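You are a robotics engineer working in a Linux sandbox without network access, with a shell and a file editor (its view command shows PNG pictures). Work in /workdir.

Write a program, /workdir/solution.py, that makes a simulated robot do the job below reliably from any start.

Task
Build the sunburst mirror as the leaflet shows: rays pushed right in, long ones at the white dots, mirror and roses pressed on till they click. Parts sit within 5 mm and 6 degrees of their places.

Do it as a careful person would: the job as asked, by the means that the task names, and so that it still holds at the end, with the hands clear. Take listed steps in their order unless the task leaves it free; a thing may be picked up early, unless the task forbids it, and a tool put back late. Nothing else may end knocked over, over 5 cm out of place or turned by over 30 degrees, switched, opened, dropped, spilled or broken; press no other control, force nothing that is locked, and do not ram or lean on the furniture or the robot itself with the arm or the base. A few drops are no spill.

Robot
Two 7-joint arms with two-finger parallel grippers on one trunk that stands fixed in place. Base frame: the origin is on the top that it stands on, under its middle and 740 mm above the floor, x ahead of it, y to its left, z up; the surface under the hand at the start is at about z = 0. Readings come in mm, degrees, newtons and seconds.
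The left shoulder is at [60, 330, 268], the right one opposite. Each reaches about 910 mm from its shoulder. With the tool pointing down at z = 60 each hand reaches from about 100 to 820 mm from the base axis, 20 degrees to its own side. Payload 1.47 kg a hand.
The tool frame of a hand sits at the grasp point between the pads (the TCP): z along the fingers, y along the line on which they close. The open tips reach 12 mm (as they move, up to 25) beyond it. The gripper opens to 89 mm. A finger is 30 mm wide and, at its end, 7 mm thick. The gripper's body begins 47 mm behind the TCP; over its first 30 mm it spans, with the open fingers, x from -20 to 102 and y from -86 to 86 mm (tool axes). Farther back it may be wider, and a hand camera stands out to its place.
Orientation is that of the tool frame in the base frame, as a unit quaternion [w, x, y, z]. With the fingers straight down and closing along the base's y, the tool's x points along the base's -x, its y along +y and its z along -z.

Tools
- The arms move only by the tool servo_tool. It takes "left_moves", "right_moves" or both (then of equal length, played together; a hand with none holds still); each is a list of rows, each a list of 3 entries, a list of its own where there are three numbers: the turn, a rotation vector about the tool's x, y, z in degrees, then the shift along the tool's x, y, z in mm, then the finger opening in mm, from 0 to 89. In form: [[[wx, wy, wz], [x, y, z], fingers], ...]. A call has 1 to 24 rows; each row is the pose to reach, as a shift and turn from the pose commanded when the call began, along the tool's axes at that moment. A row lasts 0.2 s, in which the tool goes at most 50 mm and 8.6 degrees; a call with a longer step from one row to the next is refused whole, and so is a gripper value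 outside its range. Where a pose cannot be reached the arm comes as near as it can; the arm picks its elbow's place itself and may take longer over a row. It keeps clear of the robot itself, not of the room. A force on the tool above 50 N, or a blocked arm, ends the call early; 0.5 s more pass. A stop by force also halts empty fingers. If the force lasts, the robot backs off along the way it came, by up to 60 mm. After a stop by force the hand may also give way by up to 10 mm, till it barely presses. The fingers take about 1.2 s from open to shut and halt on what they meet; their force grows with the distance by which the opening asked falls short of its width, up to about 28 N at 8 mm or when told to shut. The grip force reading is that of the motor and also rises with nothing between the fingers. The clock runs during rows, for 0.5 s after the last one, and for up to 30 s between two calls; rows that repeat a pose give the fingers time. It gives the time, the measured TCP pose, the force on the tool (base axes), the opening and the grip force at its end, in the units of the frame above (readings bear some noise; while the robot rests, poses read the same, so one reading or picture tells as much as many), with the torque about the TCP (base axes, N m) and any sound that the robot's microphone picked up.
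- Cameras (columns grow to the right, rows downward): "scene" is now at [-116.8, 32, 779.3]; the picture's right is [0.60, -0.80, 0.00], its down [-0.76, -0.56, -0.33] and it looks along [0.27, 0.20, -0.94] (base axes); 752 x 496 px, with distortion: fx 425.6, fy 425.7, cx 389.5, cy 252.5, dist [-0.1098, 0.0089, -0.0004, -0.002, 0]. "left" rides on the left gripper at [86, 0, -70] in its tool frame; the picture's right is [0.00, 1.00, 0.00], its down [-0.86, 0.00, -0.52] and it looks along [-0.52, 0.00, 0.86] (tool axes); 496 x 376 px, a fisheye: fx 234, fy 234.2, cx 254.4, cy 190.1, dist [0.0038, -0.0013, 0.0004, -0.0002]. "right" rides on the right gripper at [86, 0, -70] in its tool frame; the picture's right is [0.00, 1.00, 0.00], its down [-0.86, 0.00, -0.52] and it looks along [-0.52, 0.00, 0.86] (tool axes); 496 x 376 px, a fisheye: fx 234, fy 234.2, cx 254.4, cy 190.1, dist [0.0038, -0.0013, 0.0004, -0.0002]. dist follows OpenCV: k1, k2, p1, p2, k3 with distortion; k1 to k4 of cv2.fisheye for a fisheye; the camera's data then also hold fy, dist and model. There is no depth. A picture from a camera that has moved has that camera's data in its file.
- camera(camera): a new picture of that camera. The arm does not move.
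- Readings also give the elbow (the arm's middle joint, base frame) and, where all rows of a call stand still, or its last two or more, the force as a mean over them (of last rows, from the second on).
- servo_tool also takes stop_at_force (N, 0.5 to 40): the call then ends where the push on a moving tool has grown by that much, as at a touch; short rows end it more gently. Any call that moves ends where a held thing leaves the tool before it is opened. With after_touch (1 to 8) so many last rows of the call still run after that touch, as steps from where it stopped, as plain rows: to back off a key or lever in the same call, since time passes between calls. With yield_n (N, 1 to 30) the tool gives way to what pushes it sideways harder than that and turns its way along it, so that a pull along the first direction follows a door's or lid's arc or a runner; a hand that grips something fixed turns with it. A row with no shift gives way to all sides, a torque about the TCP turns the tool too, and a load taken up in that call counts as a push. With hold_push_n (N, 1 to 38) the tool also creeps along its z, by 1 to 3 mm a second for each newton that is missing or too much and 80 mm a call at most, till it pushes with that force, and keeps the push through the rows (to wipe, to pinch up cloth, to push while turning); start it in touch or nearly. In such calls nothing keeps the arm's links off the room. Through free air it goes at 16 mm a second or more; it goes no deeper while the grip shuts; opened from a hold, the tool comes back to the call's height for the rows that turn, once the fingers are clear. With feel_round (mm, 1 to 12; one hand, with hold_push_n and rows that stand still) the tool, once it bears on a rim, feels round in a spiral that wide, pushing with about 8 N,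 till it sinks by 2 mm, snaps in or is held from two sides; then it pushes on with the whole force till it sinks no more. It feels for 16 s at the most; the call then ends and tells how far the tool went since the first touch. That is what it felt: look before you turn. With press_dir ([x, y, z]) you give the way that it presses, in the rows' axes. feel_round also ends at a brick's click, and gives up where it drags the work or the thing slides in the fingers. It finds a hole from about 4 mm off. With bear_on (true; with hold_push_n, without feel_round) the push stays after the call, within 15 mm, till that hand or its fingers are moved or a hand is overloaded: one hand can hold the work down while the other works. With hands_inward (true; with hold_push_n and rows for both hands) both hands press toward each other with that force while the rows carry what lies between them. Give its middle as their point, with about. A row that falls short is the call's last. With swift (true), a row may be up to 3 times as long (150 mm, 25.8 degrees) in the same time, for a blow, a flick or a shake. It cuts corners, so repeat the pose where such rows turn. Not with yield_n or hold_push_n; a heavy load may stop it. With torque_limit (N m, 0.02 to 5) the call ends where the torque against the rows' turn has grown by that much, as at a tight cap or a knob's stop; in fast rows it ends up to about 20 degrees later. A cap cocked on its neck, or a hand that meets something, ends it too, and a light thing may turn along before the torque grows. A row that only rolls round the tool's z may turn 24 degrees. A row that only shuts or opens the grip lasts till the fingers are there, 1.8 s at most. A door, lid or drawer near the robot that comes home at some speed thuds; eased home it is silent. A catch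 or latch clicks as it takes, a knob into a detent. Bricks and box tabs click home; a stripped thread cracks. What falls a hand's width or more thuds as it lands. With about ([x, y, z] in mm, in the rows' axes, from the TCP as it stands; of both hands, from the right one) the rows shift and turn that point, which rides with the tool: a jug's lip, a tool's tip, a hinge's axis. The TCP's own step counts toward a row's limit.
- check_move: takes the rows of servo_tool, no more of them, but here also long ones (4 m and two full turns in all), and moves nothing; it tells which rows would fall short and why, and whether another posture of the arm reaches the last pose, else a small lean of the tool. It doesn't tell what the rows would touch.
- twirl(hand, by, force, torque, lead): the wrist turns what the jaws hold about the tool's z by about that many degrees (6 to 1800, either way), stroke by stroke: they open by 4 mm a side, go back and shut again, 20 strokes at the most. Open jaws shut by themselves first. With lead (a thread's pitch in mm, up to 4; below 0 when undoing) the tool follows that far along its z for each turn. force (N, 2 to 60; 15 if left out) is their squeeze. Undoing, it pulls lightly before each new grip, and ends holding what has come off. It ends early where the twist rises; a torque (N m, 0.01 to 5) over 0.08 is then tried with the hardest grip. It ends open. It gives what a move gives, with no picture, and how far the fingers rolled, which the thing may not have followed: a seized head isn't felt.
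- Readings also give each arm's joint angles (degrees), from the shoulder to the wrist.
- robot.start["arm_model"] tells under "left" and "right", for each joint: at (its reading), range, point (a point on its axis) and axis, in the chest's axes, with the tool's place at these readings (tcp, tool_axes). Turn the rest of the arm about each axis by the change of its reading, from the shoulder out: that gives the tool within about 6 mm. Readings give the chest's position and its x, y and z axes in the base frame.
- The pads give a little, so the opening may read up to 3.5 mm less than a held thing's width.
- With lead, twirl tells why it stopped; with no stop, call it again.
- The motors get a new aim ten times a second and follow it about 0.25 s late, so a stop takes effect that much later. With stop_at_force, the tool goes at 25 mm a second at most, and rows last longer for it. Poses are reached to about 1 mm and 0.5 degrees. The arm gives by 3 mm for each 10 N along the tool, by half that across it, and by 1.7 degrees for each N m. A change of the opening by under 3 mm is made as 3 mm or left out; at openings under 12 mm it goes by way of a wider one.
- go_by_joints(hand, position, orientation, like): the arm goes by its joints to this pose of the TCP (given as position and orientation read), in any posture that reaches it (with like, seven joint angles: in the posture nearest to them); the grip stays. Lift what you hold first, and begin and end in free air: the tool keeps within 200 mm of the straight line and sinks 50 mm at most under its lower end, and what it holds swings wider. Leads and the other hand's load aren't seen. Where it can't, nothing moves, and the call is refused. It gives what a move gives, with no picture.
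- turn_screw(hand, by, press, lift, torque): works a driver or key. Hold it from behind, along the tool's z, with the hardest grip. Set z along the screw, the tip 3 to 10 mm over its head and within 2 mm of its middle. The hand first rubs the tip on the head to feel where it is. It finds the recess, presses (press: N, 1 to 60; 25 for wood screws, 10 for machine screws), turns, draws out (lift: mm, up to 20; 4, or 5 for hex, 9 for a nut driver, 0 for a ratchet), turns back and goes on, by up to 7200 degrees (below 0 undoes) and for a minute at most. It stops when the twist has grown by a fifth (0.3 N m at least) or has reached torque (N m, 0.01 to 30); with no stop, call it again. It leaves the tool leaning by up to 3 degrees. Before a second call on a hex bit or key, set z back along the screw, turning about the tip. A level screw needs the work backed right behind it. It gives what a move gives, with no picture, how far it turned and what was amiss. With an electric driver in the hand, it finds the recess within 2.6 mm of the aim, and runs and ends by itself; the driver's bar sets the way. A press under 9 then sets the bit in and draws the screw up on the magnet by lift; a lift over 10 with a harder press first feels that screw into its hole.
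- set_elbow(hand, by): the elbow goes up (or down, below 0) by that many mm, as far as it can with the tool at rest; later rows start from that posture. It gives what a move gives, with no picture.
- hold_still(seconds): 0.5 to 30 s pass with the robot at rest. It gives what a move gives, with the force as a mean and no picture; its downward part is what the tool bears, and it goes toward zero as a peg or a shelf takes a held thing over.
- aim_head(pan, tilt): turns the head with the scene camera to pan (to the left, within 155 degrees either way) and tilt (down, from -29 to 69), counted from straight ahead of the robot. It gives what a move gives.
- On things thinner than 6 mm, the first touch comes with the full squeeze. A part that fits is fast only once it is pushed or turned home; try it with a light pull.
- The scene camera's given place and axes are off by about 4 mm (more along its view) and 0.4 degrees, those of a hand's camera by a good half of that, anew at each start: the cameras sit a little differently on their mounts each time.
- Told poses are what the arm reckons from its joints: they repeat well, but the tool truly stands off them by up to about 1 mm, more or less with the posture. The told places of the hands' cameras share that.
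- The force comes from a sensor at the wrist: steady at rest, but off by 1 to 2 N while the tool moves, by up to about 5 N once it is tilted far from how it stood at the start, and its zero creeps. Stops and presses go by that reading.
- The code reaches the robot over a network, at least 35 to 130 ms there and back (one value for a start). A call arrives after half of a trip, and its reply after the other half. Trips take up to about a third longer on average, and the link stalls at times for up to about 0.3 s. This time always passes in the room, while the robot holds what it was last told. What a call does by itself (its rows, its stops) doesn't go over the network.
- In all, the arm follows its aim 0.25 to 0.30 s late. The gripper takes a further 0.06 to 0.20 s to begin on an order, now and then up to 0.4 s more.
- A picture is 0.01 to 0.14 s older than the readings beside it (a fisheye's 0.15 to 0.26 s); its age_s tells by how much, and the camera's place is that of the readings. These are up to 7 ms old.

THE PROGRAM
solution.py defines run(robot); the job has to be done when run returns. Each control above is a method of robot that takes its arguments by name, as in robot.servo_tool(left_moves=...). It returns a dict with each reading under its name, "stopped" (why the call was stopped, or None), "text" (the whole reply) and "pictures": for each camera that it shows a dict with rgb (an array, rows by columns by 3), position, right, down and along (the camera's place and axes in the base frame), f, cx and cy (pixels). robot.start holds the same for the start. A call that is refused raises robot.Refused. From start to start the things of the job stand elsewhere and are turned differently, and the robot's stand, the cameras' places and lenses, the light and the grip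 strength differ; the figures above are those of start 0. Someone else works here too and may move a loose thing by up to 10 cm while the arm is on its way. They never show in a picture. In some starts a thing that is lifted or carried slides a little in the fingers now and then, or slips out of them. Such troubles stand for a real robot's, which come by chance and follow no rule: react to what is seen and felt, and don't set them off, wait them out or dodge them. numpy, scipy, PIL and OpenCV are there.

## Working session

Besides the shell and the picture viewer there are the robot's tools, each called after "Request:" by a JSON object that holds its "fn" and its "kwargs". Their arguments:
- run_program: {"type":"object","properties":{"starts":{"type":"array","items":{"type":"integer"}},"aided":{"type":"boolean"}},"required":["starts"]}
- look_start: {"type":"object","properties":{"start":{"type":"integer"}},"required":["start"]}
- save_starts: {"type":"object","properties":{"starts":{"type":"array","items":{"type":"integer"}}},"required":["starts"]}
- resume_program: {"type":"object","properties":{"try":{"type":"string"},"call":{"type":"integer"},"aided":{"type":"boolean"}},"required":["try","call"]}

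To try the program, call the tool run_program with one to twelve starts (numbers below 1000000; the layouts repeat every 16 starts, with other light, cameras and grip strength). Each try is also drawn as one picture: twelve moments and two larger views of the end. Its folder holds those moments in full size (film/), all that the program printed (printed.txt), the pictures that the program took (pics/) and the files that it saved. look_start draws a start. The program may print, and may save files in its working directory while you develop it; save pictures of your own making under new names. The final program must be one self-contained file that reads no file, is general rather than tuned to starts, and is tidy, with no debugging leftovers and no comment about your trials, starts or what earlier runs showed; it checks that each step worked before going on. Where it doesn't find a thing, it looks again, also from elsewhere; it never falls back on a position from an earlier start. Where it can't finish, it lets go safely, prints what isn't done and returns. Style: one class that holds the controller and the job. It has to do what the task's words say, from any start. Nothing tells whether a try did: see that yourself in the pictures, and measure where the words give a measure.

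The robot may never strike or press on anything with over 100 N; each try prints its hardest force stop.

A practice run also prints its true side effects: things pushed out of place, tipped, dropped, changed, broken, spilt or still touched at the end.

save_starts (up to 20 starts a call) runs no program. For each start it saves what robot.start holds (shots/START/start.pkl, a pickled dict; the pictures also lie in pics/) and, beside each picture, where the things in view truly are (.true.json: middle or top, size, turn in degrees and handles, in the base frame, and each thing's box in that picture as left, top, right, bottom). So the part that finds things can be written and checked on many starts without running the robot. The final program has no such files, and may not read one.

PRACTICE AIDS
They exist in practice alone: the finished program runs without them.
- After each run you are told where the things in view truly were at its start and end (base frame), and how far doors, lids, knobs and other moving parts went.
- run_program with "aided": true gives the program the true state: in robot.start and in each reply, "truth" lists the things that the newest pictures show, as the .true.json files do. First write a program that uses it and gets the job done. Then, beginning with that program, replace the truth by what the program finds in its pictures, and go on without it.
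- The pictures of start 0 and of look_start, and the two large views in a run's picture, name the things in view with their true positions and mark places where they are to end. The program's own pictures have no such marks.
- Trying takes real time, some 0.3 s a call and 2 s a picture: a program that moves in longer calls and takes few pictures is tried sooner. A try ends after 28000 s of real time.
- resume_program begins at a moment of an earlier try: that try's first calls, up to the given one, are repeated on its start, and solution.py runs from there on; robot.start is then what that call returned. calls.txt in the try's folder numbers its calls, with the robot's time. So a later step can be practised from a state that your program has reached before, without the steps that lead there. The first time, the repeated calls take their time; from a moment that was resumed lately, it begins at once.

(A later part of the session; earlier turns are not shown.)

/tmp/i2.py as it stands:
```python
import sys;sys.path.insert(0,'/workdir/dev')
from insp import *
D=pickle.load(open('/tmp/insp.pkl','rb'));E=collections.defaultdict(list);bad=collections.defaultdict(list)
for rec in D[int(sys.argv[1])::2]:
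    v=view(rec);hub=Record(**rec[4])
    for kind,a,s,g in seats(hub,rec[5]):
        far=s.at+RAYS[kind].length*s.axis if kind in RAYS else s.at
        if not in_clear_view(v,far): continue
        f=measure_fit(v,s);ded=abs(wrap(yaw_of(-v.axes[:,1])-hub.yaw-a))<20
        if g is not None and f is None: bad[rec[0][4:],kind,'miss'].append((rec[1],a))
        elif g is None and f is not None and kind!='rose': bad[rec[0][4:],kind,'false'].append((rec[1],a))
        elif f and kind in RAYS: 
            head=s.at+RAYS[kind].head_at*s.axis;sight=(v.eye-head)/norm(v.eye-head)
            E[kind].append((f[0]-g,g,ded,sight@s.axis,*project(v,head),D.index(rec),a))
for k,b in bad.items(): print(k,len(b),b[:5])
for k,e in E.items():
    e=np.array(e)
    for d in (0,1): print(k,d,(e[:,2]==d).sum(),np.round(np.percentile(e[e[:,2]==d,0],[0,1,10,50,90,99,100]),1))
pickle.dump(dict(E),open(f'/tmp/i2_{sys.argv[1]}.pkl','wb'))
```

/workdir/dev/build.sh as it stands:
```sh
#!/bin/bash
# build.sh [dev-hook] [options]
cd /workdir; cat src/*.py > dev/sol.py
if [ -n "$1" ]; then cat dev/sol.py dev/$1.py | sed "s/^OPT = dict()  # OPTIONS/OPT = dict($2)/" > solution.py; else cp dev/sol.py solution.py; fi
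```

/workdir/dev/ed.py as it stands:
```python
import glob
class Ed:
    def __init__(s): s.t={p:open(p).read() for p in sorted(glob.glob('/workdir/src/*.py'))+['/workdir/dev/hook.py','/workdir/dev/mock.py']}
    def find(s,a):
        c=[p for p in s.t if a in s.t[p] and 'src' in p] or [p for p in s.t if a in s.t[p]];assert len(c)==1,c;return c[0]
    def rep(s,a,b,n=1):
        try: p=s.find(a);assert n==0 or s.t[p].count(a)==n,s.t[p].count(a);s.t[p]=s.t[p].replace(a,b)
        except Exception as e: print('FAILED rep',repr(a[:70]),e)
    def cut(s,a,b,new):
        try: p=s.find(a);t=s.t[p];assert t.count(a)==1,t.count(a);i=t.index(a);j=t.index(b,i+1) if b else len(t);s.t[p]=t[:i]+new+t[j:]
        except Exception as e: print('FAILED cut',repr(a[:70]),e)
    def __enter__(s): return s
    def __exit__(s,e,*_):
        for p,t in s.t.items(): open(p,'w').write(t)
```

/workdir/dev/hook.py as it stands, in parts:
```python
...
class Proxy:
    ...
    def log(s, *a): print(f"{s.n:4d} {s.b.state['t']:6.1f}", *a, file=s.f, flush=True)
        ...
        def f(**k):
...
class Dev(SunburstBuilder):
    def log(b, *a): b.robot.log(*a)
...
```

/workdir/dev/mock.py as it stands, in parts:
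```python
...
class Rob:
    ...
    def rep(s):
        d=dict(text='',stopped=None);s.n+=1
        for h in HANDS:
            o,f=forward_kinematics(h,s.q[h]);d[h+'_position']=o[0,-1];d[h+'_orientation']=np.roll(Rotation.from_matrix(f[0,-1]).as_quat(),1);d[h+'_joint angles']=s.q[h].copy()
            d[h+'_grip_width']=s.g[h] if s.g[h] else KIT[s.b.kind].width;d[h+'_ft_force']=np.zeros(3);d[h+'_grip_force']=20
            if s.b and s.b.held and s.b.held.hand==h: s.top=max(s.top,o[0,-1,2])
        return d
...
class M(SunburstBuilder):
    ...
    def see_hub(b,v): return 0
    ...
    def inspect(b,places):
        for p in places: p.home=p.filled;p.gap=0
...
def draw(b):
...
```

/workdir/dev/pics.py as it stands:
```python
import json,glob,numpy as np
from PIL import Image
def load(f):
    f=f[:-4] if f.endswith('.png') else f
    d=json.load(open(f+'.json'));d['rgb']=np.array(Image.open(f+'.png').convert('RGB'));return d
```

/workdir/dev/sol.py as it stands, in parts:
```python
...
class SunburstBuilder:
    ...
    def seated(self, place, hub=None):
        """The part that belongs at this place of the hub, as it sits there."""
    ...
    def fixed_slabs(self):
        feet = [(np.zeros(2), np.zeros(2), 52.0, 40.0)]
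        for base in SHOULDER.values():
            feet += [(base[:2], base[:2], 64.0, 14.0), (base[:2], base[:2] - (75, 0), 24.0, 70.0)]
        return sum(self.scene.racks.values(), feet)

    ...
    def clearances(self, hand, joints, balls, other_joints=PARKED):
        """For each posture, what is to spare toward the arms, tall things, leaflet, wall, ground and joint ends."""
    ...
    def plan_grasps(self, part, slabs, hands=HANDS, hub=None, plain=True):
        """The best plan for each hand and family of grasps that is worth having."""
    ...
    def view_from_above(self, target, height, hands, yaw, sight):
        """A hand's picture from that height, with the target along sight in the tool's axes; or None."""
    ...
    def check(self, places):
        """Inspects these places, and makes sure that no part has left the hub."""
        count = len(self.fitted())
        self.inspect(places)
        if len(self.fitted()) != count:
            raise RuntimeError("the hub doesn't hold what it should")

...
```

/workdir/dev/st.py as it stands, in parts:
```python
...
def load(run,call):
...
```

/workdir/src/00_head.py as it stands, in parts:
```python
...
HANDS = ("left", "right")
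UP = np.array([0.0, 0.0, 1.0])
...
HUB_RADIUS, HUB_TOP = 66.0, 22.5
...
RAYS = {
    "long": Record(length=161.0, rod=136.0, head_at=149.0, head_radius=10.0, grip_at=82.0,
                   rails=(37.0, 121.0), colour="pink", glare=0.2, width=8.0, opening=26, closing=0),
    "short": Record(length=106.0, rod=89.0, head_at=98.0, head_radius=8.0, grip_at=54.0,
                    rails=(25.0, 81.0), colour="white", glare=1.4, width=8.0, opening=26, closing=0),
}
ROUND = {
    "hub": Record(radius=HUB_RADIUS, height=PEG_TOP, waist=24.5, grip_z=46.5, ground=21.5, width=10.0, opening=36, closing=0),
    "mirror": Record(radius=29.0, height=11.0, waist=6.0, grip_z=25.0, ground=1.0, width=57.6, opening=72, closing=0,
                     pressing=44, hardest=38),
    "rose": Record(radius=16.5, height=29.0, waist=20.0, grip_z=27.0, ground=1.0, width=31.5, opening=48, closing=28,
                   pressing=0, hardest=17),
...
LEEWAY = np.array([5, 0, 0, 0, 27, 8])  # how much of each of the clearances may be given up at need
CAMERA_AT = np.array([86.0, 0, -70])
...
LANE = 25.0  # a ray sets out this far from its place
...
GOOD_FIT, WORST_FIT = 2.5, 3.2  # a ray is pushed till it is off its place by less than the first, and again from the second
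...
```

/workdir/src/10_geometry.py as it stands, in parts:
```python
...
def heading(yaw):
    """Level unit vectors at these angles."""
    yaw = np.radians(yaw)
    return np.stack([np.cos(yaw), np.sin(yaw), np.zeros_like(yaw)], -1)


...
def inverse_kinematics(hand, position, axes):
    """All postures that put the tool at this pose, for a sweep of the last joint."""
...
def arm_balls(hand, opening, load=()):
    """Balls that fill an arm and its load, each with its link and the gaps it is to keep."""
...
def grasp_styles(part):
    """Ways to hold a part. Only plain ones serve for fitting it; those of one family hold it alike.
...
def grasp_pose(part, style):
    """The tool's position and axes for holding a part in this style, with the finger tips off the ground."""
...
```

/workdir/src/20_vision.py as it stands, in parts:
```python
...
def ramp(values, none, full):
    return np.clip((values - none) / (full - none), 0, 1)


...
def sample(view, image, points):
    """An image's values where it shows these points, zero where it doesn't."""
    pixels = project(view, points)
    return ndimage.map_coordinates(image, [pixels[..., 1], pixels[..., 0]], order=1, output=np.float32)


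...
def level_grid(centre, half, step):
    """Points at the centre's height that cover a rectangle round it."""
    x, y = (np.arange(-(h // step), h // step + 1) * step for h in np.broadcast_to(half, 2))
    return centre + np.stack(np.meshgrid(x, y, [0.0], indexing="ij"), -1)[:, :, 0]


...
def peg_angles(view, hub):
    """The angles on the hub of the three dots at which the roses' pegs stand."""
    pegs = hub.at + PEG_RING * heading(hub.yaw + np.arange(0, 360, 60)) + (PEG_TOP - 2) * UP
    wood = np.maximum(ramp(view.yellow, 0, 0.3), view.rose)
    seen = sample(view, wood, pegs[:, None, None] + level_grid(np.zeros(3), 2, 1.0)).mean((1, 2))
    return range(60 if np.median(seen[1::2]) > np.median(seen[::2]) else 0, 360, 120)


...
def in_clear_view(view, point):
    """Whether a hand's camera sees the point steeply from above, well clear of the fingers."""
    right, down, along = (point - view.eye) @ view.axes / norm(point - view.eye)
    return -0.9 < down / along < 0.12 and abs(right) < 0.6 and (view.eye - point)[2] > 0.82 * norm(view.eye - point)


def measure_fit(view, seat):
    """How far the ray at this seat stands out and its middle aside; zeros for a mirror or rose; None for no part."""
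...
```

```bash
cd /workdir; cat > /tmp/e2.py <<'EOF'
import sys;sys.path.insert(0,'/workdir/dev')
from ed import Ed
with Ed() as e:
    e.rep("        yellow=-blue, gold=","        yellow=-blue, blush=red * ramp(blue, -0.1, -0.04), gold=")
    e.rep("""    pink = sample(view, view.pink, grid)
    return (np.tensordot(pink, grid, 2) / pink.sum() - head) @ part.axis if pink.sum() / 4 > 150 else None
""","""    blush, light = sample(view, view.blush, grid), sample(view, view.light, grid)
    ground, peak = np.percentile(blush, [50, 96])
    bud = ramp((blush - ground) / max(peak - ground, 0.3), 0.55, 0.75) * ramp(light + blush, -0.25, -0.05)
    return (np.tensordot(bud, grid, 2) / bud.sum() - head) @ part.axis if bud.sum() / 4 > 150 else None
""")
    e.rep("""        return (0, 0) if sample(view, view.rose, level_grid(seat.at + 20 * UP, 9, 1.0)).mean() > 0.4 else None
""","""        petals = ramp(sample(view, view.blush, level_grid(seat.at + 20 * UP, 9, 1.0)), 0.17, 0.23)
        return (0, 0) if petals.mean() > 0.4 else None
""")
    e.rep("""        self.check([place])
        if place.home:
            return
        ray = self.seated(place)
""","""        ray = self.seated(place)
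""")
    e.cut("    def inspect(self, places):","    # ------------------------------------------------------------ the job",'''    def inspect(self, places):
        """Looks from above at these places, and at all filled ones if the hub has moved: what sits there, and how?

        What is seen in passing counts only if it is as expected; otherwise that place gets a look of its own.
        """
        places, seen = list(places), []
        while places:
            first = places[0]
            yaw, out = self.hub.yaw + first.angle, {"long": 70, "short": 50}.get(first.kind, 0)
            view = self.view_from_above(self.hub.at + out * heading(yaw), 300, tuple(self.mounts) or HANDS, yaw,
                                        (-0.3 if first.kind == "long" else -0.2, 0, 0.96))
            if not view:
                raise RuntimeError("the hub can't be looked at")
            if self.see_hub(view) > 4:
                places += [place for place in self.places if place.filled]
            roses = [place for place in self.places if place.kind == "rose"]
            if not any(place.filled for place in roses):
                for place, angle in zip(roses, peg_angles(view, self.hub)):
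                    place.angle = angle
            for place in self.places:
                seat = self.seated(place)
                far_end = seat.at + RAYS[place.kind].length * seat.axis if place.kind in RAYS else seat.at
                if place is first or place not in seen and in_clear_view(view, far_end):
                    filled, home, gap = self.judge(place, view)
                    if place is first or (filled, home) == (place.filled, place.home):
                        place.filled, place.home, place.gap = filled, home, gap
                        seen.append(place)
                    else:
                        places.append(place)
            places = [place for place in places if place not in seen]

    def judge(self, place, view):
        """Whether a place is filled, whether its part is home, and its gap. A mirror or rose must have clicked."""
        fit = place.kind in self.stages_begun and measure_fit(view, self.seated(place))
        if not fit:
            return False, False, 0.0
        if place.kind in ROUND:
            return True, place.home, 0.0
        return True, np.hypot(max(fit[0], 0), fit[1]) < (WORST_FIT if place.home else GOOD_FIT), fit[0]

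''')
    e.rep("    def judge(b, p, f): super().judge(p, f); p.aside = f[1] if f else 0\n","    def judge(b, p, v):\n        r = super().judge(p, v); f = r[0] and measure_fit(v, b.seated(p)); p.aside = f[1] if f else 0\n        if r[:2] != (p.filled, p.home) and not r[1]: b.log('   judge', p.kind, p.angle, r, f)\n        return r\n")
EOF
dev/py /tmp/e2.py; dev/build.sh; (dev/py /tmp/i2.py 0 > /tmp/o0 & dev/py /tmp/i2.py 1 > /tmp/o1; wait); cat /tmp/o0 /tmp/o1; cat dev/mock.py; grep -n "TROUBLE\|site\|SETHUB" runs/023_start22/log.txt | cut -c1-300
```

```text
('start19', 'short', 'miss') 2 [(883, 90), (938, 90)]
long 0 925 [-7 -1 -0 0 1 2 5]
long 1 1 [-1 -1 -1 -1 -1 -1 -1]
short 0 977 [-5 -2 -1 0 1 2 3]
short 1 92 [-2 -1 -0 0 1 1 1]
long 0 912 [-1 -1 -0 0 1 2 4]
long 1 1 [-0 -0 -0 -0 -0 -0 -0]
short 0 968 [-2 -2 -1 0 1 2 2]
short 1 95 [-1 -1 -0 0 1 1 2]
"""Offline run of the planning with perfect kinematics and no vision."""
import sys,time,pickle,copy,collections;sys.path.insert(0,'/workdir/dev')
from sol import *
np.set_printoptions(precision=0,suppress=True,linewidth=200)
W=pickle.load(open('/workdir/dev/worlds.pkl','rb'))
class Rob:
    class Refused(Exception):pass
    def __init__(s): s.q={h:PARKED.copy() for h in HANDS};s.g={h:89 for h in HANDS};s.n=0;s.b=None;s.worst=np.full(6,999.);s.top=0;s.start=s.rep()
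    def rep(s):
        d=dict(text='',stopped=None);s.n+=1
        for h in HANDS:
            o,f=forward_kinematics(h,s.q[h]);d[h+'_position']=o[0,-1];d[h+'_orientation']=np.roll(Rotation.from_matrix(f[0,-1]).as_quat(),1);d[h+'_joint angles']=s.q[h].copy()
            d[h+'_grip_width']=s.g[h] if s.g[h] else KIT[s.b.kind].width;d[h+'_ft_force']=np.zeros(3);d[h+'_grip_force']=20
            if s.b and s.b.held and s.b.held.hand==h: s.top=max(s.top,o[0,-1,2])
        return d
    def go_by_joints(s,hand,position,orientation,like): s.q[hand]=np.array(like);return s.rep()
    def servo_tool(s,**k):
        h='left' if 'left_moves' in k else 'right';rows=k[h+'_moves'];assert len(rows)<=24
        o,f=forward_kinematics(h,s.q[h]);o,f=o[0,-1],f[0,-1];last=np.zeros(3)
        for w,x,g in rows:
            assert norm(np.array(x)-last)<=50;last=np.array(x)
            s.q[h]=follow(h,s.q[h][None],o+f@x,f@Rotation.from_rotvec(w,degrees=True).as_matrix())[0];s.g[h]=g
        s.worst=np.minimum(s.worst,s.b.clearances(h,s.q[h][None],arm_balls(h,max(g,10)))[0])
        return s.rep()
class M(SunburstBuilder):
    kind='hub'
    def explore(b):
        if b.scene:
            b.cnt['trouble']+=1
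            if not b.site: raise SystemExit('nosite')
            return
        t,l,ta,p=copy.deepcopy(W[b.s]);b.hub=p[0];b.loose=p[1:];ta={4:[(np.array([-185,876,0.]),37.)],15:[(np.array([491,-878,0.]),37.)]}.get(b.s,ta);b.scene=Record(table=t,leaflet=l,tall=ta,racks=find_racks(t,b.loose))
        for x in b.loose:
            vars(x).setdefault('axis',UP)
            if x.kind in RAYS:x.at[2]=18
        b.first=b.slabs()
        b.snap_to_racks()
    def measure_racks(b): pass
    def line_up(b,*a): pass
    def look(b,c): return None
    def see_hub(b,v): return 0
    def see_part(b,v,p): b.kind=p.kind;return 0
    def sits_well(b,v): return True
    def calibrate(b,h): b.mounts[h]=0;b.uncalibrated.remove(h)
    def set_hub(b,p): b.cnt['hub']+=1;return super().set_hub(p)
    def lay_aside(b,t=None): b.cnt['aside_'+b.held.part.kind]+=1;return super().lay_aside(t)
    def press(b,*a): b.clicked=True;return 0
    def inspect(b,places):
        for p in places: p.home=p.filled;p.gap=0
    def touch_down(b,*a): return 0
    def choose_site(b):
        t=time.time();r=super().choose_site();b.ts=time.time()-t;return r
    def fetch(b,parts,goals):
        g=super().fetch(parts,goals);b.log.append(f"{g.hand[0]}{g.cost:.0f}");return g
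def draw(b):
    t=b.scene.table;S=0.42;im=np.full((int(800*S),int(1500*S),3),255,np.uint8)
    P=lambda p:(int((750-(p[1]-t.centre[1]))*S),int((400-(p[0]-t.centre[0]))*S))
    cv2.rectangle(im,P(t.centre[:2]-t.half),P(t.centre[:2]+t.half),(240,215,225),-1);l=b.scene.leaflet
    cv2.fillPoly(im,[np.array([P(l.foot+turn(2,l.yaw)@(x,y,0)) for x,y in((0,-218),(0,218),(210,218),(210,-218))])],(200,200,200))
    for c,r in b.scene.tall: cv2.circle(im,P(c),int(r*S),(255,160,0),2)
    for sl,col in((b.first,(170,170,170)),(b.slabs(),(0,0,200)),(b.fixed_slabs(),(0,0,0))):
        for a,e,r,_ in sl: cv2.line(im,P(a),P(e),col,max(1,int(2*r*S)))
    cv2.putText(im,str(b.s),(5,25),0,0.9,(0,120,0),2);return im
if __name__=='__main__':
  for s in map(int,sys.argv[1:] or range(16)):
    r=Rob();b=M(r);r.b=b;b.s=s;b.cnt=collections.Counter();b.log=[];b.ts=0;t=time.time()
    import sol;sol.PATIENCE=9;sol.MOST_TROUBLES=1
    b.build()
    print(s,b.site and (b.site.at[:2],b.site.yaw,round(b.site.cost),round(b.site.spare)),dict(b.cnt),' '.join(b.log),'calls',r.n,'worst',r.worst,'top',round(r.top),'t',round(b.ts),round(time.time()-t),flush=True)
    cv2.imwrite(f'/tmp/w{s}.png',draw(b))
8:  69  133.0 site [-94. 694.   0.] 22.0 679 14 [(240, array([ 0., 33.]), np.float64(0.0), 22), (90, array([15., -3.]), np.float64(-4.0), 13), (330, array([-18.,  -3.]), np.float64(4.0), 9)]
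14:  85  174.0 SETHUB [-94. 727.] 22.0
21:  96  192.8 TROUBLE a part (hub) slipped out of the fingers
28: 126  239.2 SETHUB [-94. 727.] 22.0
37: 137  264.9 TROUBLE a part (hub) slipped out of the fingers
44: 170  314.5 SETHUB [-94. 727.] 22.0
71: 219  408.4 SETHUB [-94. 694.] 22.0
110: 291  556.6 TROUBLE the place for a part (long) is out of reach
119: 323  603.5 TROUBLE the place for a part (long) is out of reach
127: 350  654.0 TROUBLE the place for a part (long) is out of reach
135: 382  709.9 TROUBLE the place for a part (long) is out of reach
204: 526  977.2 SETHUB [-79. 691.] 18.0
233: 578 1072.6 SETHUB [-112.  691.] 26.0
245: 601 1112.9 TROUBLE the place for a part (long) is out of reach
255: 637 1173.3 TROUBLE the place for a part (long) is out of reach
265: 673 1233.9 TROUBLE the place for a part (long) is out of reach
```

```bash
cd /workdir; cat > /tmp/p1.py <<'EOF'
import sys;sys.path.insert(0,'/workdir/dev')
from st import *
for call in (291,601):
  b=load('023_start22',call);print(b.hub.at,b.hub.yaw,[(p.angle,p.filled,p.home) for p in b.places[:6]],b.scene.tall,b.scene.leaflet.foot,b.scene.leaflet.yaw)
  for p in b.places[:12]:
    seat=b.seated(p);pl=b.plan_grasps(seat,b.fixed_slabs(),hub=b.hub)
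    print(p.kind,p.angle,{k:round(v.cost) for k,v in pl.items()})
    if not pl or min(v.cost for v in pl.values())>100:
      for h in HANDS:
        for st in grasp_styles(seat):
            if not st.plain: continue
            pos,ax=grasp_pose(seat,st);out=pos+LANE*seat.axis;sight=ax@(-0.26,0,0.97);eye=b.hub.at+HUB_TOP*UP+sight*(pos[2]+135)/sight[2]
            for pt in (pos,out,out+76*UP,eye-ax@CAMERA_AT):
                q=inverse_kinematics(h,pt,ax)
                q=q[q[:,5]>10]
                if len(q): c=b.clearances(h,q,arm_balls(h,18));i=(c+LEEWAY).min(1).argmax();print('   ',h,st.spin,st.pitch,pt,c[i],q[i])
  cv2.imwrite('/tmp/a.png',draw(b))
EOF
dev/py /tmp/p1.py
```

```text
[-94 693 0] 20.875138970034207 [(0, True, np.True_), (60, True, np.True_), (120, False, False), (180, False, False), (240, True, np.True_), (300, False, False)] [(([-185., 874., 0]), 37.0)] [-86 266 0] -180.0
long 0 {('left', (0, 0)): 4, ('left', (0, 15)): 14, ('left', (0, -15)): 14, ('left', (180, 0)): 14, ('left', (180, 15)): 27, ('left', (180, -15)): 23}
long 60 {('left', (0, 0)): 22, ('left', (0, 15)): 31, ('left', (0, -15)): 26, ('left', (180, 0)): 28, ('left', (180, 15)): 42, ('left', (180, -15)): 36}
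long 120 {}
 left 0 0 [-192 773 29] [158 1 124 63 103 22] [-125 25 5 119 -4 35 -156]
 left 0 0 [-211 789 29] [168 -15 184 43 103 10] [-64 57 -68 109 63 61 162]
 left 0 0 [-211 789 105] [171 -2 195 43 331 10] [-58 59 -82 107 62 74 162]
 left 0 0 [-127 720 117] [138 75 127 67 365 58] [-16 -16 -98 133 -22 47 -138]
 left 0 15 [-195 776 29] [181 -14 203 24 95 10] [-69 68 -74 97 64 86 162]
 left 0 15 [-215 791 29] [188 -24 210 5 95 10] [-73 74 -77 90 69 92 162]
 left 0 15 [-215 791 105] [190 -11 220 5 323 10] [-72 72 -86 88 67 101 162]
 left 0 15 [-144 734 97] [163 33 145 41 298 34] [22 -22 -138 116 -10 61 -150]
 left 0 -15 [-188 770 29] [144 19 159 86 62 22] [-50 50 -67 127 73 37 156]
 left 0 -15 [-208 786 29] [149 -1 156 66 62 10] [-62 42 -55 123 60 29 162]
 left 0 -15 [-208 786 105] [138 9 130 53 290 10] [-162 18 43 125 -35 31 -132]
 left 0 -15 [-99 697 141] [54 135 124 78 398 50] [130 26 119 148 -49 42 -114]
 left 180 0 [-192 773 29] [158 1 124 30 103 84] [-125 25 5 119 -4 35 24]
 left 180 0 [-211 789 29] [166 -15 135 10 103 80] [-127 29 7 114 -5 38 24]
 left 180 0 [-211 789 105] [169 -2 156 10 331 41] [-147 23 28 112 -14 49 30]
 left 180 0 [-62 667 117] [116 100 145 160 365 60] [-15 68 -104 143 66 80 -18]
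 left 180 15 [-188 770 29] [141 12 106 51 95 77] [-128 21 8 132 -31 15 48]
 left 180 15 [-208 786 29] [148 -1 148 32 95 97] [-69 36 -48 125 50 24 -12]
 left 180 15 [-208 786 105] [138 9 130 32 323 10] [-162 18 43 125 -35 31 48]
 left 180 15 [-44 652 97] [88 133 69 47 298 31] [-35 -53 -72 158 -76 61 90]
 left 180 -15 [-195 776 29] [179 -14 126 13 62 58] [-138 36 19 102 -7 58 24]
 left 180 -15 [-215 791 29] [186 -24 113 -6 62 15] [74 -40 159 95 20 63 6]
 left 180 -15 [-215 791 105] [190 -11 220 -6 290 76] [-72 72 -86 88 67 101 -18]
 left 180 -15 [-89 689 141] [144 61 154 119 398 90] [-36 11 -82 128 18 66 12]
long 180 {('left', (0, 0)): 23, ('left', (0, -15)): 27}
long 240 {}
 left 0 0 [-114 569 29] [64 163 14 140 103 17] [-112 -7 -15 164 -5 22 -42]
 left 0 0 [-118 544 29] [-9 125 -9 98 103 16] [111 21 108 165 -44 30 -18]
 left 0 0 [-118 544 105] [18 48 19 106 331 22] [99 41 127 162 -41 53 -18]
 left 0 0 [-101 652 117] [117 106 111 154 365 61] [-22 66 -103 143 65 79 -84]
 left 0 15 [-115 564 29] [39 150 -14 137 95 9] [-140 -9 17 168 56 15 -96]
 left 0 15 [-119 540 29] [-30 42 -31 102 95 7] [105 35 93 170 -65 22 -18]
 left 0 15 [-119 540 105] [48 11 3 121 323 5] [-95 -49 -56 170 -41 42 -30]
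 left 0 15 [-104 629 97] [73 139 62 147 298 33] [-15 55 -107 156 77 65 -96]
 left 0 -15 [-113 573 29] [94 145 44 144 62 38] [-35 8 -84 154 -3 37 -36]
 left 0 -15 [-117 549 29] [83 166 20 140 62 30] [-19 11 -101 158 2 36 -42]
 left 0 -15 [-117 549 105] [42 122 42 79 290 41] [116 30 122 152 -38 64 -12]
 left 0 -15 [-95 687 141] [144 76 175 134 398 83] [-126 1 16 129 -8 63 -24]
 left 180 0 [-114 569 29] [64 139 -27 140 103 17] [-112 -7 -15 164 -5 22 138]
 left 180 0 [-118 544 29] [21 124 -31 131 103 12] [84 11 141 167 -19 23 144]
 left 180 0 [-118 544 105] [67 160 3 136 331 22] [3 39 -129 162 39 52 102]
 left 180 0 [-87 735 117] [136 82 147 167 365 81] [-27 25 -86 133 33 51 126]
 left 180 15 [-113 573 29] [103 164 0 144 95 52] [-26 83 -89 147 72 84 90]
 left 180 15 [-117 549 29] [85 148 -18 140 95 31] [26 3 -149 157 -15 37 150]
 left 180 15 [-117 549 105] [96 156 16 124 323 22] [-91 -19 -32 154 -23 57 156]
 left 180 15 [-84 757 97] [160 46 191 173 298 58] [-51 31 -60 116 21 63 138]
 left 180 -15 [-115 564 29] [-32 114 -42 108 62 5] [110 21 101 170 -40 10 150]
 left 180 -15 [-119 540 29] [-30 42 -46 102 62 7] [105 35 93 170 -65 22 162]
 left 180 -15 [-119 540 105] [-10 11 -12 121 290 5] [85 49 124 170 -41 42 150]
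 left 180 -15 [-93 700 141] [112 133 97 155 398 57] [-15 52 -107 144 70 66 96]
long 300 {('left', (0, 0)): 18, ('left', (0, 15)): 42, ('left', (0, -15)): 20, ('left', (180, 0)): 34, ('left', (180, 15)): 46, ('left', (180, -15)): 52}
short 30 {('left', (0, 0)): 5, ('left', (0, 15)): 14, ('left', (0, -15)): 16, ('left', (180, 0)): 14, ('left', (180, 15)): 28, ('left', (180, -15)): 23}
short 90 {}
 left 0 0 [-129 785 29] [152 -8 174 127 103 10] [-81 27 -31 123 23 36 162]
 left 0 0 [-138 808 29] [162 -30 203 118 103 34] [-66 39 -50 115 42 46 150]
 left 0 0 [-138 808 105] [163 1 203 118 331 10] [-70 25 -46 115 24 50 162]
 left 0 0 [-109 733 117] [141 66 159 147 365 58] [-31 50 -91 129 56 67 138]
 left 0 15 [-131 789 29] [175 -34 215 116 95 10] [-80 38 -37 105 24 61 162]
 left 0 15 [-140 812 29] [183 -51 237 107 95 22] [-74 48 -48 97 35 68 156]
 left 0 15 [-140 812 105] [185 -21 242 107 323 10] [-77 38 -45 95 24 74 162]
 left 0 15 [-117 754 97] [170 10 108 15 298 22] [11 -39 -114 111 -35 72 -156]
 left 0 -15 [-127 781 29] [81 19 131 135 62 66] [134 -42 116 131 75 34 126]
 left 0 -15 [-136 804 29] [139 -5 153 126 62 34] [-83 25 -26 130 38 15 150]
 left 0 -15 [-136 804 105] [141 24 172 126 290 34] [-52 22 -61 129 39 30 150]
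 left 0 -15 [-96 699 141] [106 134 128 166 398 55] [-15 68 -106 146 77 71 126]
 left 180 0 [-129 785 29] [153 -45 147 91 103 78] [-128 24 15 123 -11 34 6]
 left 180 0 [-138 808 29] [157 -47 78 18 103 8] [-163 43 55 114 -48 49 30]
 left 180 0 [-138 808 105] [162 -19 192 118 331 116] [-82 21 -32 115 15 48 -12]
 left 180 0 [-79 654 117] [115 96 134 177 365 59] [-20 76 -105 143 70 88 -54]
 left 180 15 [-127 781 29] [133 -23 153 135 95 79] [-66 26 -41 134 54 18 -42]
 left 180 15 [-136 804 29] [127 -42 79 30 95 3] [-166 35 50 127 -61 25 42]
 left 180 15 [-136 804 105] [91 0 136 126 323 55] [139 -36 106 127 59 40 -42]
 left 180 15 [-71 633 97] [76 100 40 56 298 23] [-50 -59 -73 162 -76 55 48]
 left 180 -15 [-131 789 29] [175 -46 218 116 62 136] [-80 38 -37 105 24 61 -18]
 left 180 -15 [-140 812 29] [186 -49 80 32 62 42] [-146 45 41 97 -30 66 18]
 left 180 -15 [-140 812 105] [188 -29 100 23 290 31] [-152 40 50 95 -29 76 18]
 left 180 -15 [-92 687 141] [147 48 179 144 398 94] [-32 28 -87 126 26 71 -24]
short 150 {('left', (0, 0)): 10, ('left', (0, -15)): 17, ('left', (180, 15)): 39}
short 210 {('left', (0, 0)): 12, ('left', (0, 15)): 35, ('left', (0, -15)): 15, ('left', (180, 0)): 30, ('left', (180, 15)): 29}
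short 270 {('left', (0, 0)): 19, ('left', (0, 15)): 81, ('left', (0, -15)): 18, ('left', (180, 0)): 30, ('left', (180, 15)): 46, ('left', (180, -15)): 92}
short 330 {('left', (0, 0)): 7, ('left', (0, 15)): 18, ('left', (0, -15)): 15, ('left', (180, 0)): 17, ('left', (180, 15)): 28, ('left', (180, -15)): 27}
[-112 690 0] 25.984113216621804 [(0, True, np.True_), (60, True, np.False_), (120, True, np.False_), (180, True, np.True_), (240, True, np.True_), (300, True, np.True_)] [(([-185., 874., 0]), 37.0)] [-86 266 0] -180.0
long 0 {('left', (0, 0)): 7, ('left', (0, 15)): 15, ('left', (0, -15)): 17, ('left', (180, 0)): 20, ('left', (180, 15)): 34, ('left', (180, -15)): 29}
long 60 {}
 left 0 0 [-103 816 29] [158 -1 201 151 103 46] [-84 28 -25 118 19 37 144]
 left 0 0 [-101 841 29] [166 -15 184 139 103 22] [-103 29 -5 113 4 38 156]
 left 0 0 [-101 841 105] [169 -2 183 112 331 10] [-117 21 11 111 -5 48 162]
 left 0 0 [-109 732 117] [137 73 139 145 365 70] [-32 21 -83 132 29 49 132]
 left 0 15 [-103 820 29] [180 -14 181 138 95 10] [-103 35 -3 102 -4 58 162]
 left 0 15 [-101 845 29] [186 -21 113 154 95 46] [107 -47 139 94 26 65 144]
 left 0 15 [-101 845 105] [189 -9 250 154 323 46] [-69 42 -48 91 24 74 144]
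 left 0 15 [-107 755 97] [162 32 183 148 298 34] [-73 22 -38 116 8 61 150]
 left 0 -15 [-103 811 29] [138 16 126 101 62 22] [-131 22 20 133 -4 13 156]
 left 0 -15 [-102 836 29] [146 -2 144 106 62 22] [-126 25 17 127 -2 15 156]
 left 0 -15 [-102 836 105] [141 7 151 90 290 10] [-146 17 37 127 -9 26 162]
 left 0 -15 [-111 696 141] [113 131 90 141 398 59] [-22 63 -106 143 76 76 96]
 left 180 0 [-103 816 29] [158 -1 201 151 103 110] [-84 28 -25 118 19 37 -36]
 left 180 0 [-101 841 29] [163 -15 1 15 103 3] [-166 61 71 108 -66 65 18]
 left 180 0 [-101 841 105] [170 -2 169 89 331 68] [-133 23 28 111 -14 49 -12]
 left 180 0 [-115 648 117] [119 97 103 139 365 63] [-27 75 -104 141 70 87 -84]
 left 180 15 [-103 811 29] [150 16 57 19 95 92] [7 -43 -120 127 -64 30 18]
 left 180 15 [-102 836 29] [137 -2 81 34 95 11] [-161 38 50 123 -53 25 12]
 left 180 15 [-102 836 105] [126 7 144 61 323 8] [-163 23 54 126 -26 29 -6]
 left 180 15 [-116 625 97] [73 135 55 136 298 32] [-12 45 -110 157 71 55 -90]
 left 180 -15 [-103 820 29] [179 -14 110 150 62 7] [88 -36 163 102 5 58 -24]
 left 180 -15 [-101 845 29] [192 -21 0 41 62 33] [-150 61 63 91 -56 81 12]
 left 180 -15 [-101 845 105] [193 -9 62 42 290 38] [-148 49 59 90 -43 83 6]
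 left 180 -15 [-112 684 141] [145 59 166 143 398 91] [-30 23 -87 127 16 65 -42]
long 120 {('left', (0, 0)): 50, ('left', (0, -15)): 46, ('left', (180, 15)): 75}
long 180 {('left', (0, 0)): 42, ('left', (0, -15)): 43}
long 240 {}
 left 0 0 [-121 564 29] [63 151 8 133 103 18] [26 7 -151 164 9 22 -48]
 left 0 0 [-122 539 29] [60 152 -13 132 103 24] [-24 58 -93 161 76 61 -96]
 left 0 0 [-122 539 105] [54 130 17 132 331 10] [65 28 162 164 -12 43 -36]
 left 0 0 [-115 648 117] [119 97 103 139 365 63] [-27 75 -104 141 70 87 -84]
 left 0 15 [-121 560 29] [37 146 -19 132 95 7] [-128 -9 3 169 53 12 -90]
 left 0 15 [-123 535 29] [-31 39 -29 102 95 6] [103 35 93 170 -68 22 -12]
 left 0 15 [-123 535 105] [37 165 -1 130 323 14] [-28 86 -113 166 81 96 -108]
 left 0 15 [-116 625 97] [73 135 55 136 298 32] [-12 45 -110 157 71 55 -90]
 left 0 -15 [-120 569 29] [89 142 38 126 62 40] [-142 1 19 153 -15 39 -24]
 left 0 -15 [-122 544 29] [10 154 14 133 62 11] [162 -8 76 157 -2 37 -36]
 left 0 -15 [-122 544 105] [94 164 36 133 290 39] [-7 35 -116 153 24 58 -60]
 left 0 -15 [-112 684 141] [145 59 166 132 398 90] [-37 9 -77 128 2 63 -30]
 left 180 0 [-121 564 29] [3 134 -27 112 103 19] [108 11 119 163 -25 24 156]
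 left 180 0 [-122 539 29] [56 118 -28 132 103 15] [-7 18 -114 166 39 27 108]
 left 180 0 [-122 539 105] [62 148 6 132 331 9] [33 28 -162 164 12 43 126]
 left 180 0 [-109 732 117] [137 73 139 145 365 70] [-32 21 -83 132 29 49 132]
 left 180 15 [-120 569 29] [23 149 -4 135 95 35] [149 -38 96 151 41 48 114]
 left 180 15 [-122 544 29] [87 143 -18 126 95 22] [-86 -3 -40 157 -18 38 156]
 left 180 15 [-122 544 105] [28 153 17 133 323 13] [160 -58 75 151 46 72 102]
 left 180 15 [-107 755 97] [162 32 183 148 298 46] [-61 27 -52 115 16 62 144]
 left 180 -15 [-121 560 29] [37 113 -40 132 62 13] [-2 14 -120 167 71 22 78]
 left 180 -15 [-123 535 29] [23 98 -41 130 62 0] [39 12 -167 172 57 15 84]
 left 180 -15 [-123 535 105] [41 55 -7 130 290 1] [-107 -43 -43 173 -27 36 144]
 left 180 -15 [-111 696 141] [113 131 90 141 398 59] [-22 63 -106 143 76 76 96]
long 300 {('left', (0, 0)): 15, ('left', (0, 15)): 37, ('left', (0, -15)): 19, ('left', (180, 0)): 35, ('left', (180, -15)): 52}
short 30 {('left', (0, 0)): 7, ('left', (0, 15)): 15, ('left', (0, -15)): 18, ('left', (180, 0)): 21, ('left', (180, 15)): 32, ('left', (180, -15)): 29}
short 90 {}
 left 0 0 [-155 778 29] [145 -13 93 18 103 2] [-166 37 52 120 -43 44 -150]
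 left 0 0 [-166 801 29] [162 -36 175 91 103 10] [-84 32 -33 115 27 40 162]
 left 0 0 [-166 801 105] [166 -2 207 91 331 34] [-56 42 -69 112 46 60 150]
 left 0 0 [-130 728 117] [145 62 151 127 365 70] [-37 75 -99 126 73 88 132]
 left 0 15 [-157 782 29] [177 -40 113 85 95 22] [107 -46 129 102 37 67 156]
 left 0 15 [-168 805 29] [189 -57 11 -2 95 11] [-162 59 62 94 -49 77 -150]
 left 0 15 [-168 805 105] [188 -24 118 74 323 46] [117 -70 95 90 62 97 144]
 left 0 15 [-140 748 97] [168 6 183 101 298 34] [-56 47 -72 110 42 77 150]
 left 0 -15 [-153 774 29] [137 14 155 112 62 70] [-55 36 -56 131 68 28 132]
 left 0 -15 [-164 797 29] [150 -10 77 28 62 58] [16 -33 -134 127 -58 24 -138]
 left 0 -15 [-164 797 105] [142 20 155 101 290 22] [-60 20 -55 129 34 28 156]
 left 0 -15 [-115 696 141] [108 130 122 150 398 55] [-14 56 -105 146 70 60 132]
 left 180 0 [-155 778 29] [145 -52 93 18 103 2] [-166 37 52 120 -43 44 30]
 left 180 0 [-166 801 29] [161 -50 159 86 103 113] [-104 28 -12 116 9 37 -6]
 left 180 0 [-166 801 105] [164 -21 151 36 331 15] [-160 27 48 114 -26 51 18]
 left 180 0 [-93 652 117] [115 91 126 158 365 60] [-20 66 -104 143 65 79 -48]
 left 180 15 [-153 774 29] [134 -29 97 88 95 66] [-134 20 15 136 -23 11 18]
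 left 180 15 [-164 797 29] [140 -49 113 98 95 83] [-121 22 5 132 -7 12 6]
 left 180 15 [-164 797 105] [125 -2 127 71 323 13] [-161 16 44 130 -24 25 18]
 left 180 15 [-83 632 97] [60 135 93 178 298 23] [3 49 -109 161 71 46 -48]
 left 180 -15 [-157 782 29] [180 -50 74 10 62 19] [-157 46 50 103 -36 66 24]
 left 180 -15 [-168 805 29] [191 -55 -52 -16 62 0] [-167 72 76 93 -63 88 36]
 left 180 -15 [-168 805 105] [187 -32 239 74 290 125] [-71 47 -60 93 38 80 -24]
 left 180 -15 [-109 684 141] [148 44 162 113 398 94] [-50 8 -67 126 8 66 -6]
short 150 {('left', (0, 0)): 26, ('left', (0, -15)): 25}
short 210 {('left', (0, 0)): 14, ('left', (0, -15)): 20, ('left', (180, 15)): 34}
short 270 {('left', (0, 0)): 17, ('left', (0, 15)): 75, ('left', (0, -15)): 21, ('left', (180, 0)): 25, ('left', (180, 15)): 47, ('left', (180, -15)): 82}
short 330 {('left', (0, 0)): 9, ('left', (0, 15)): 18, ('left', (0, -15)): 18, ('left', (180, 0)): 22, ('left', (180, 15)): 36, ('left', (180, -15)): 32}
```

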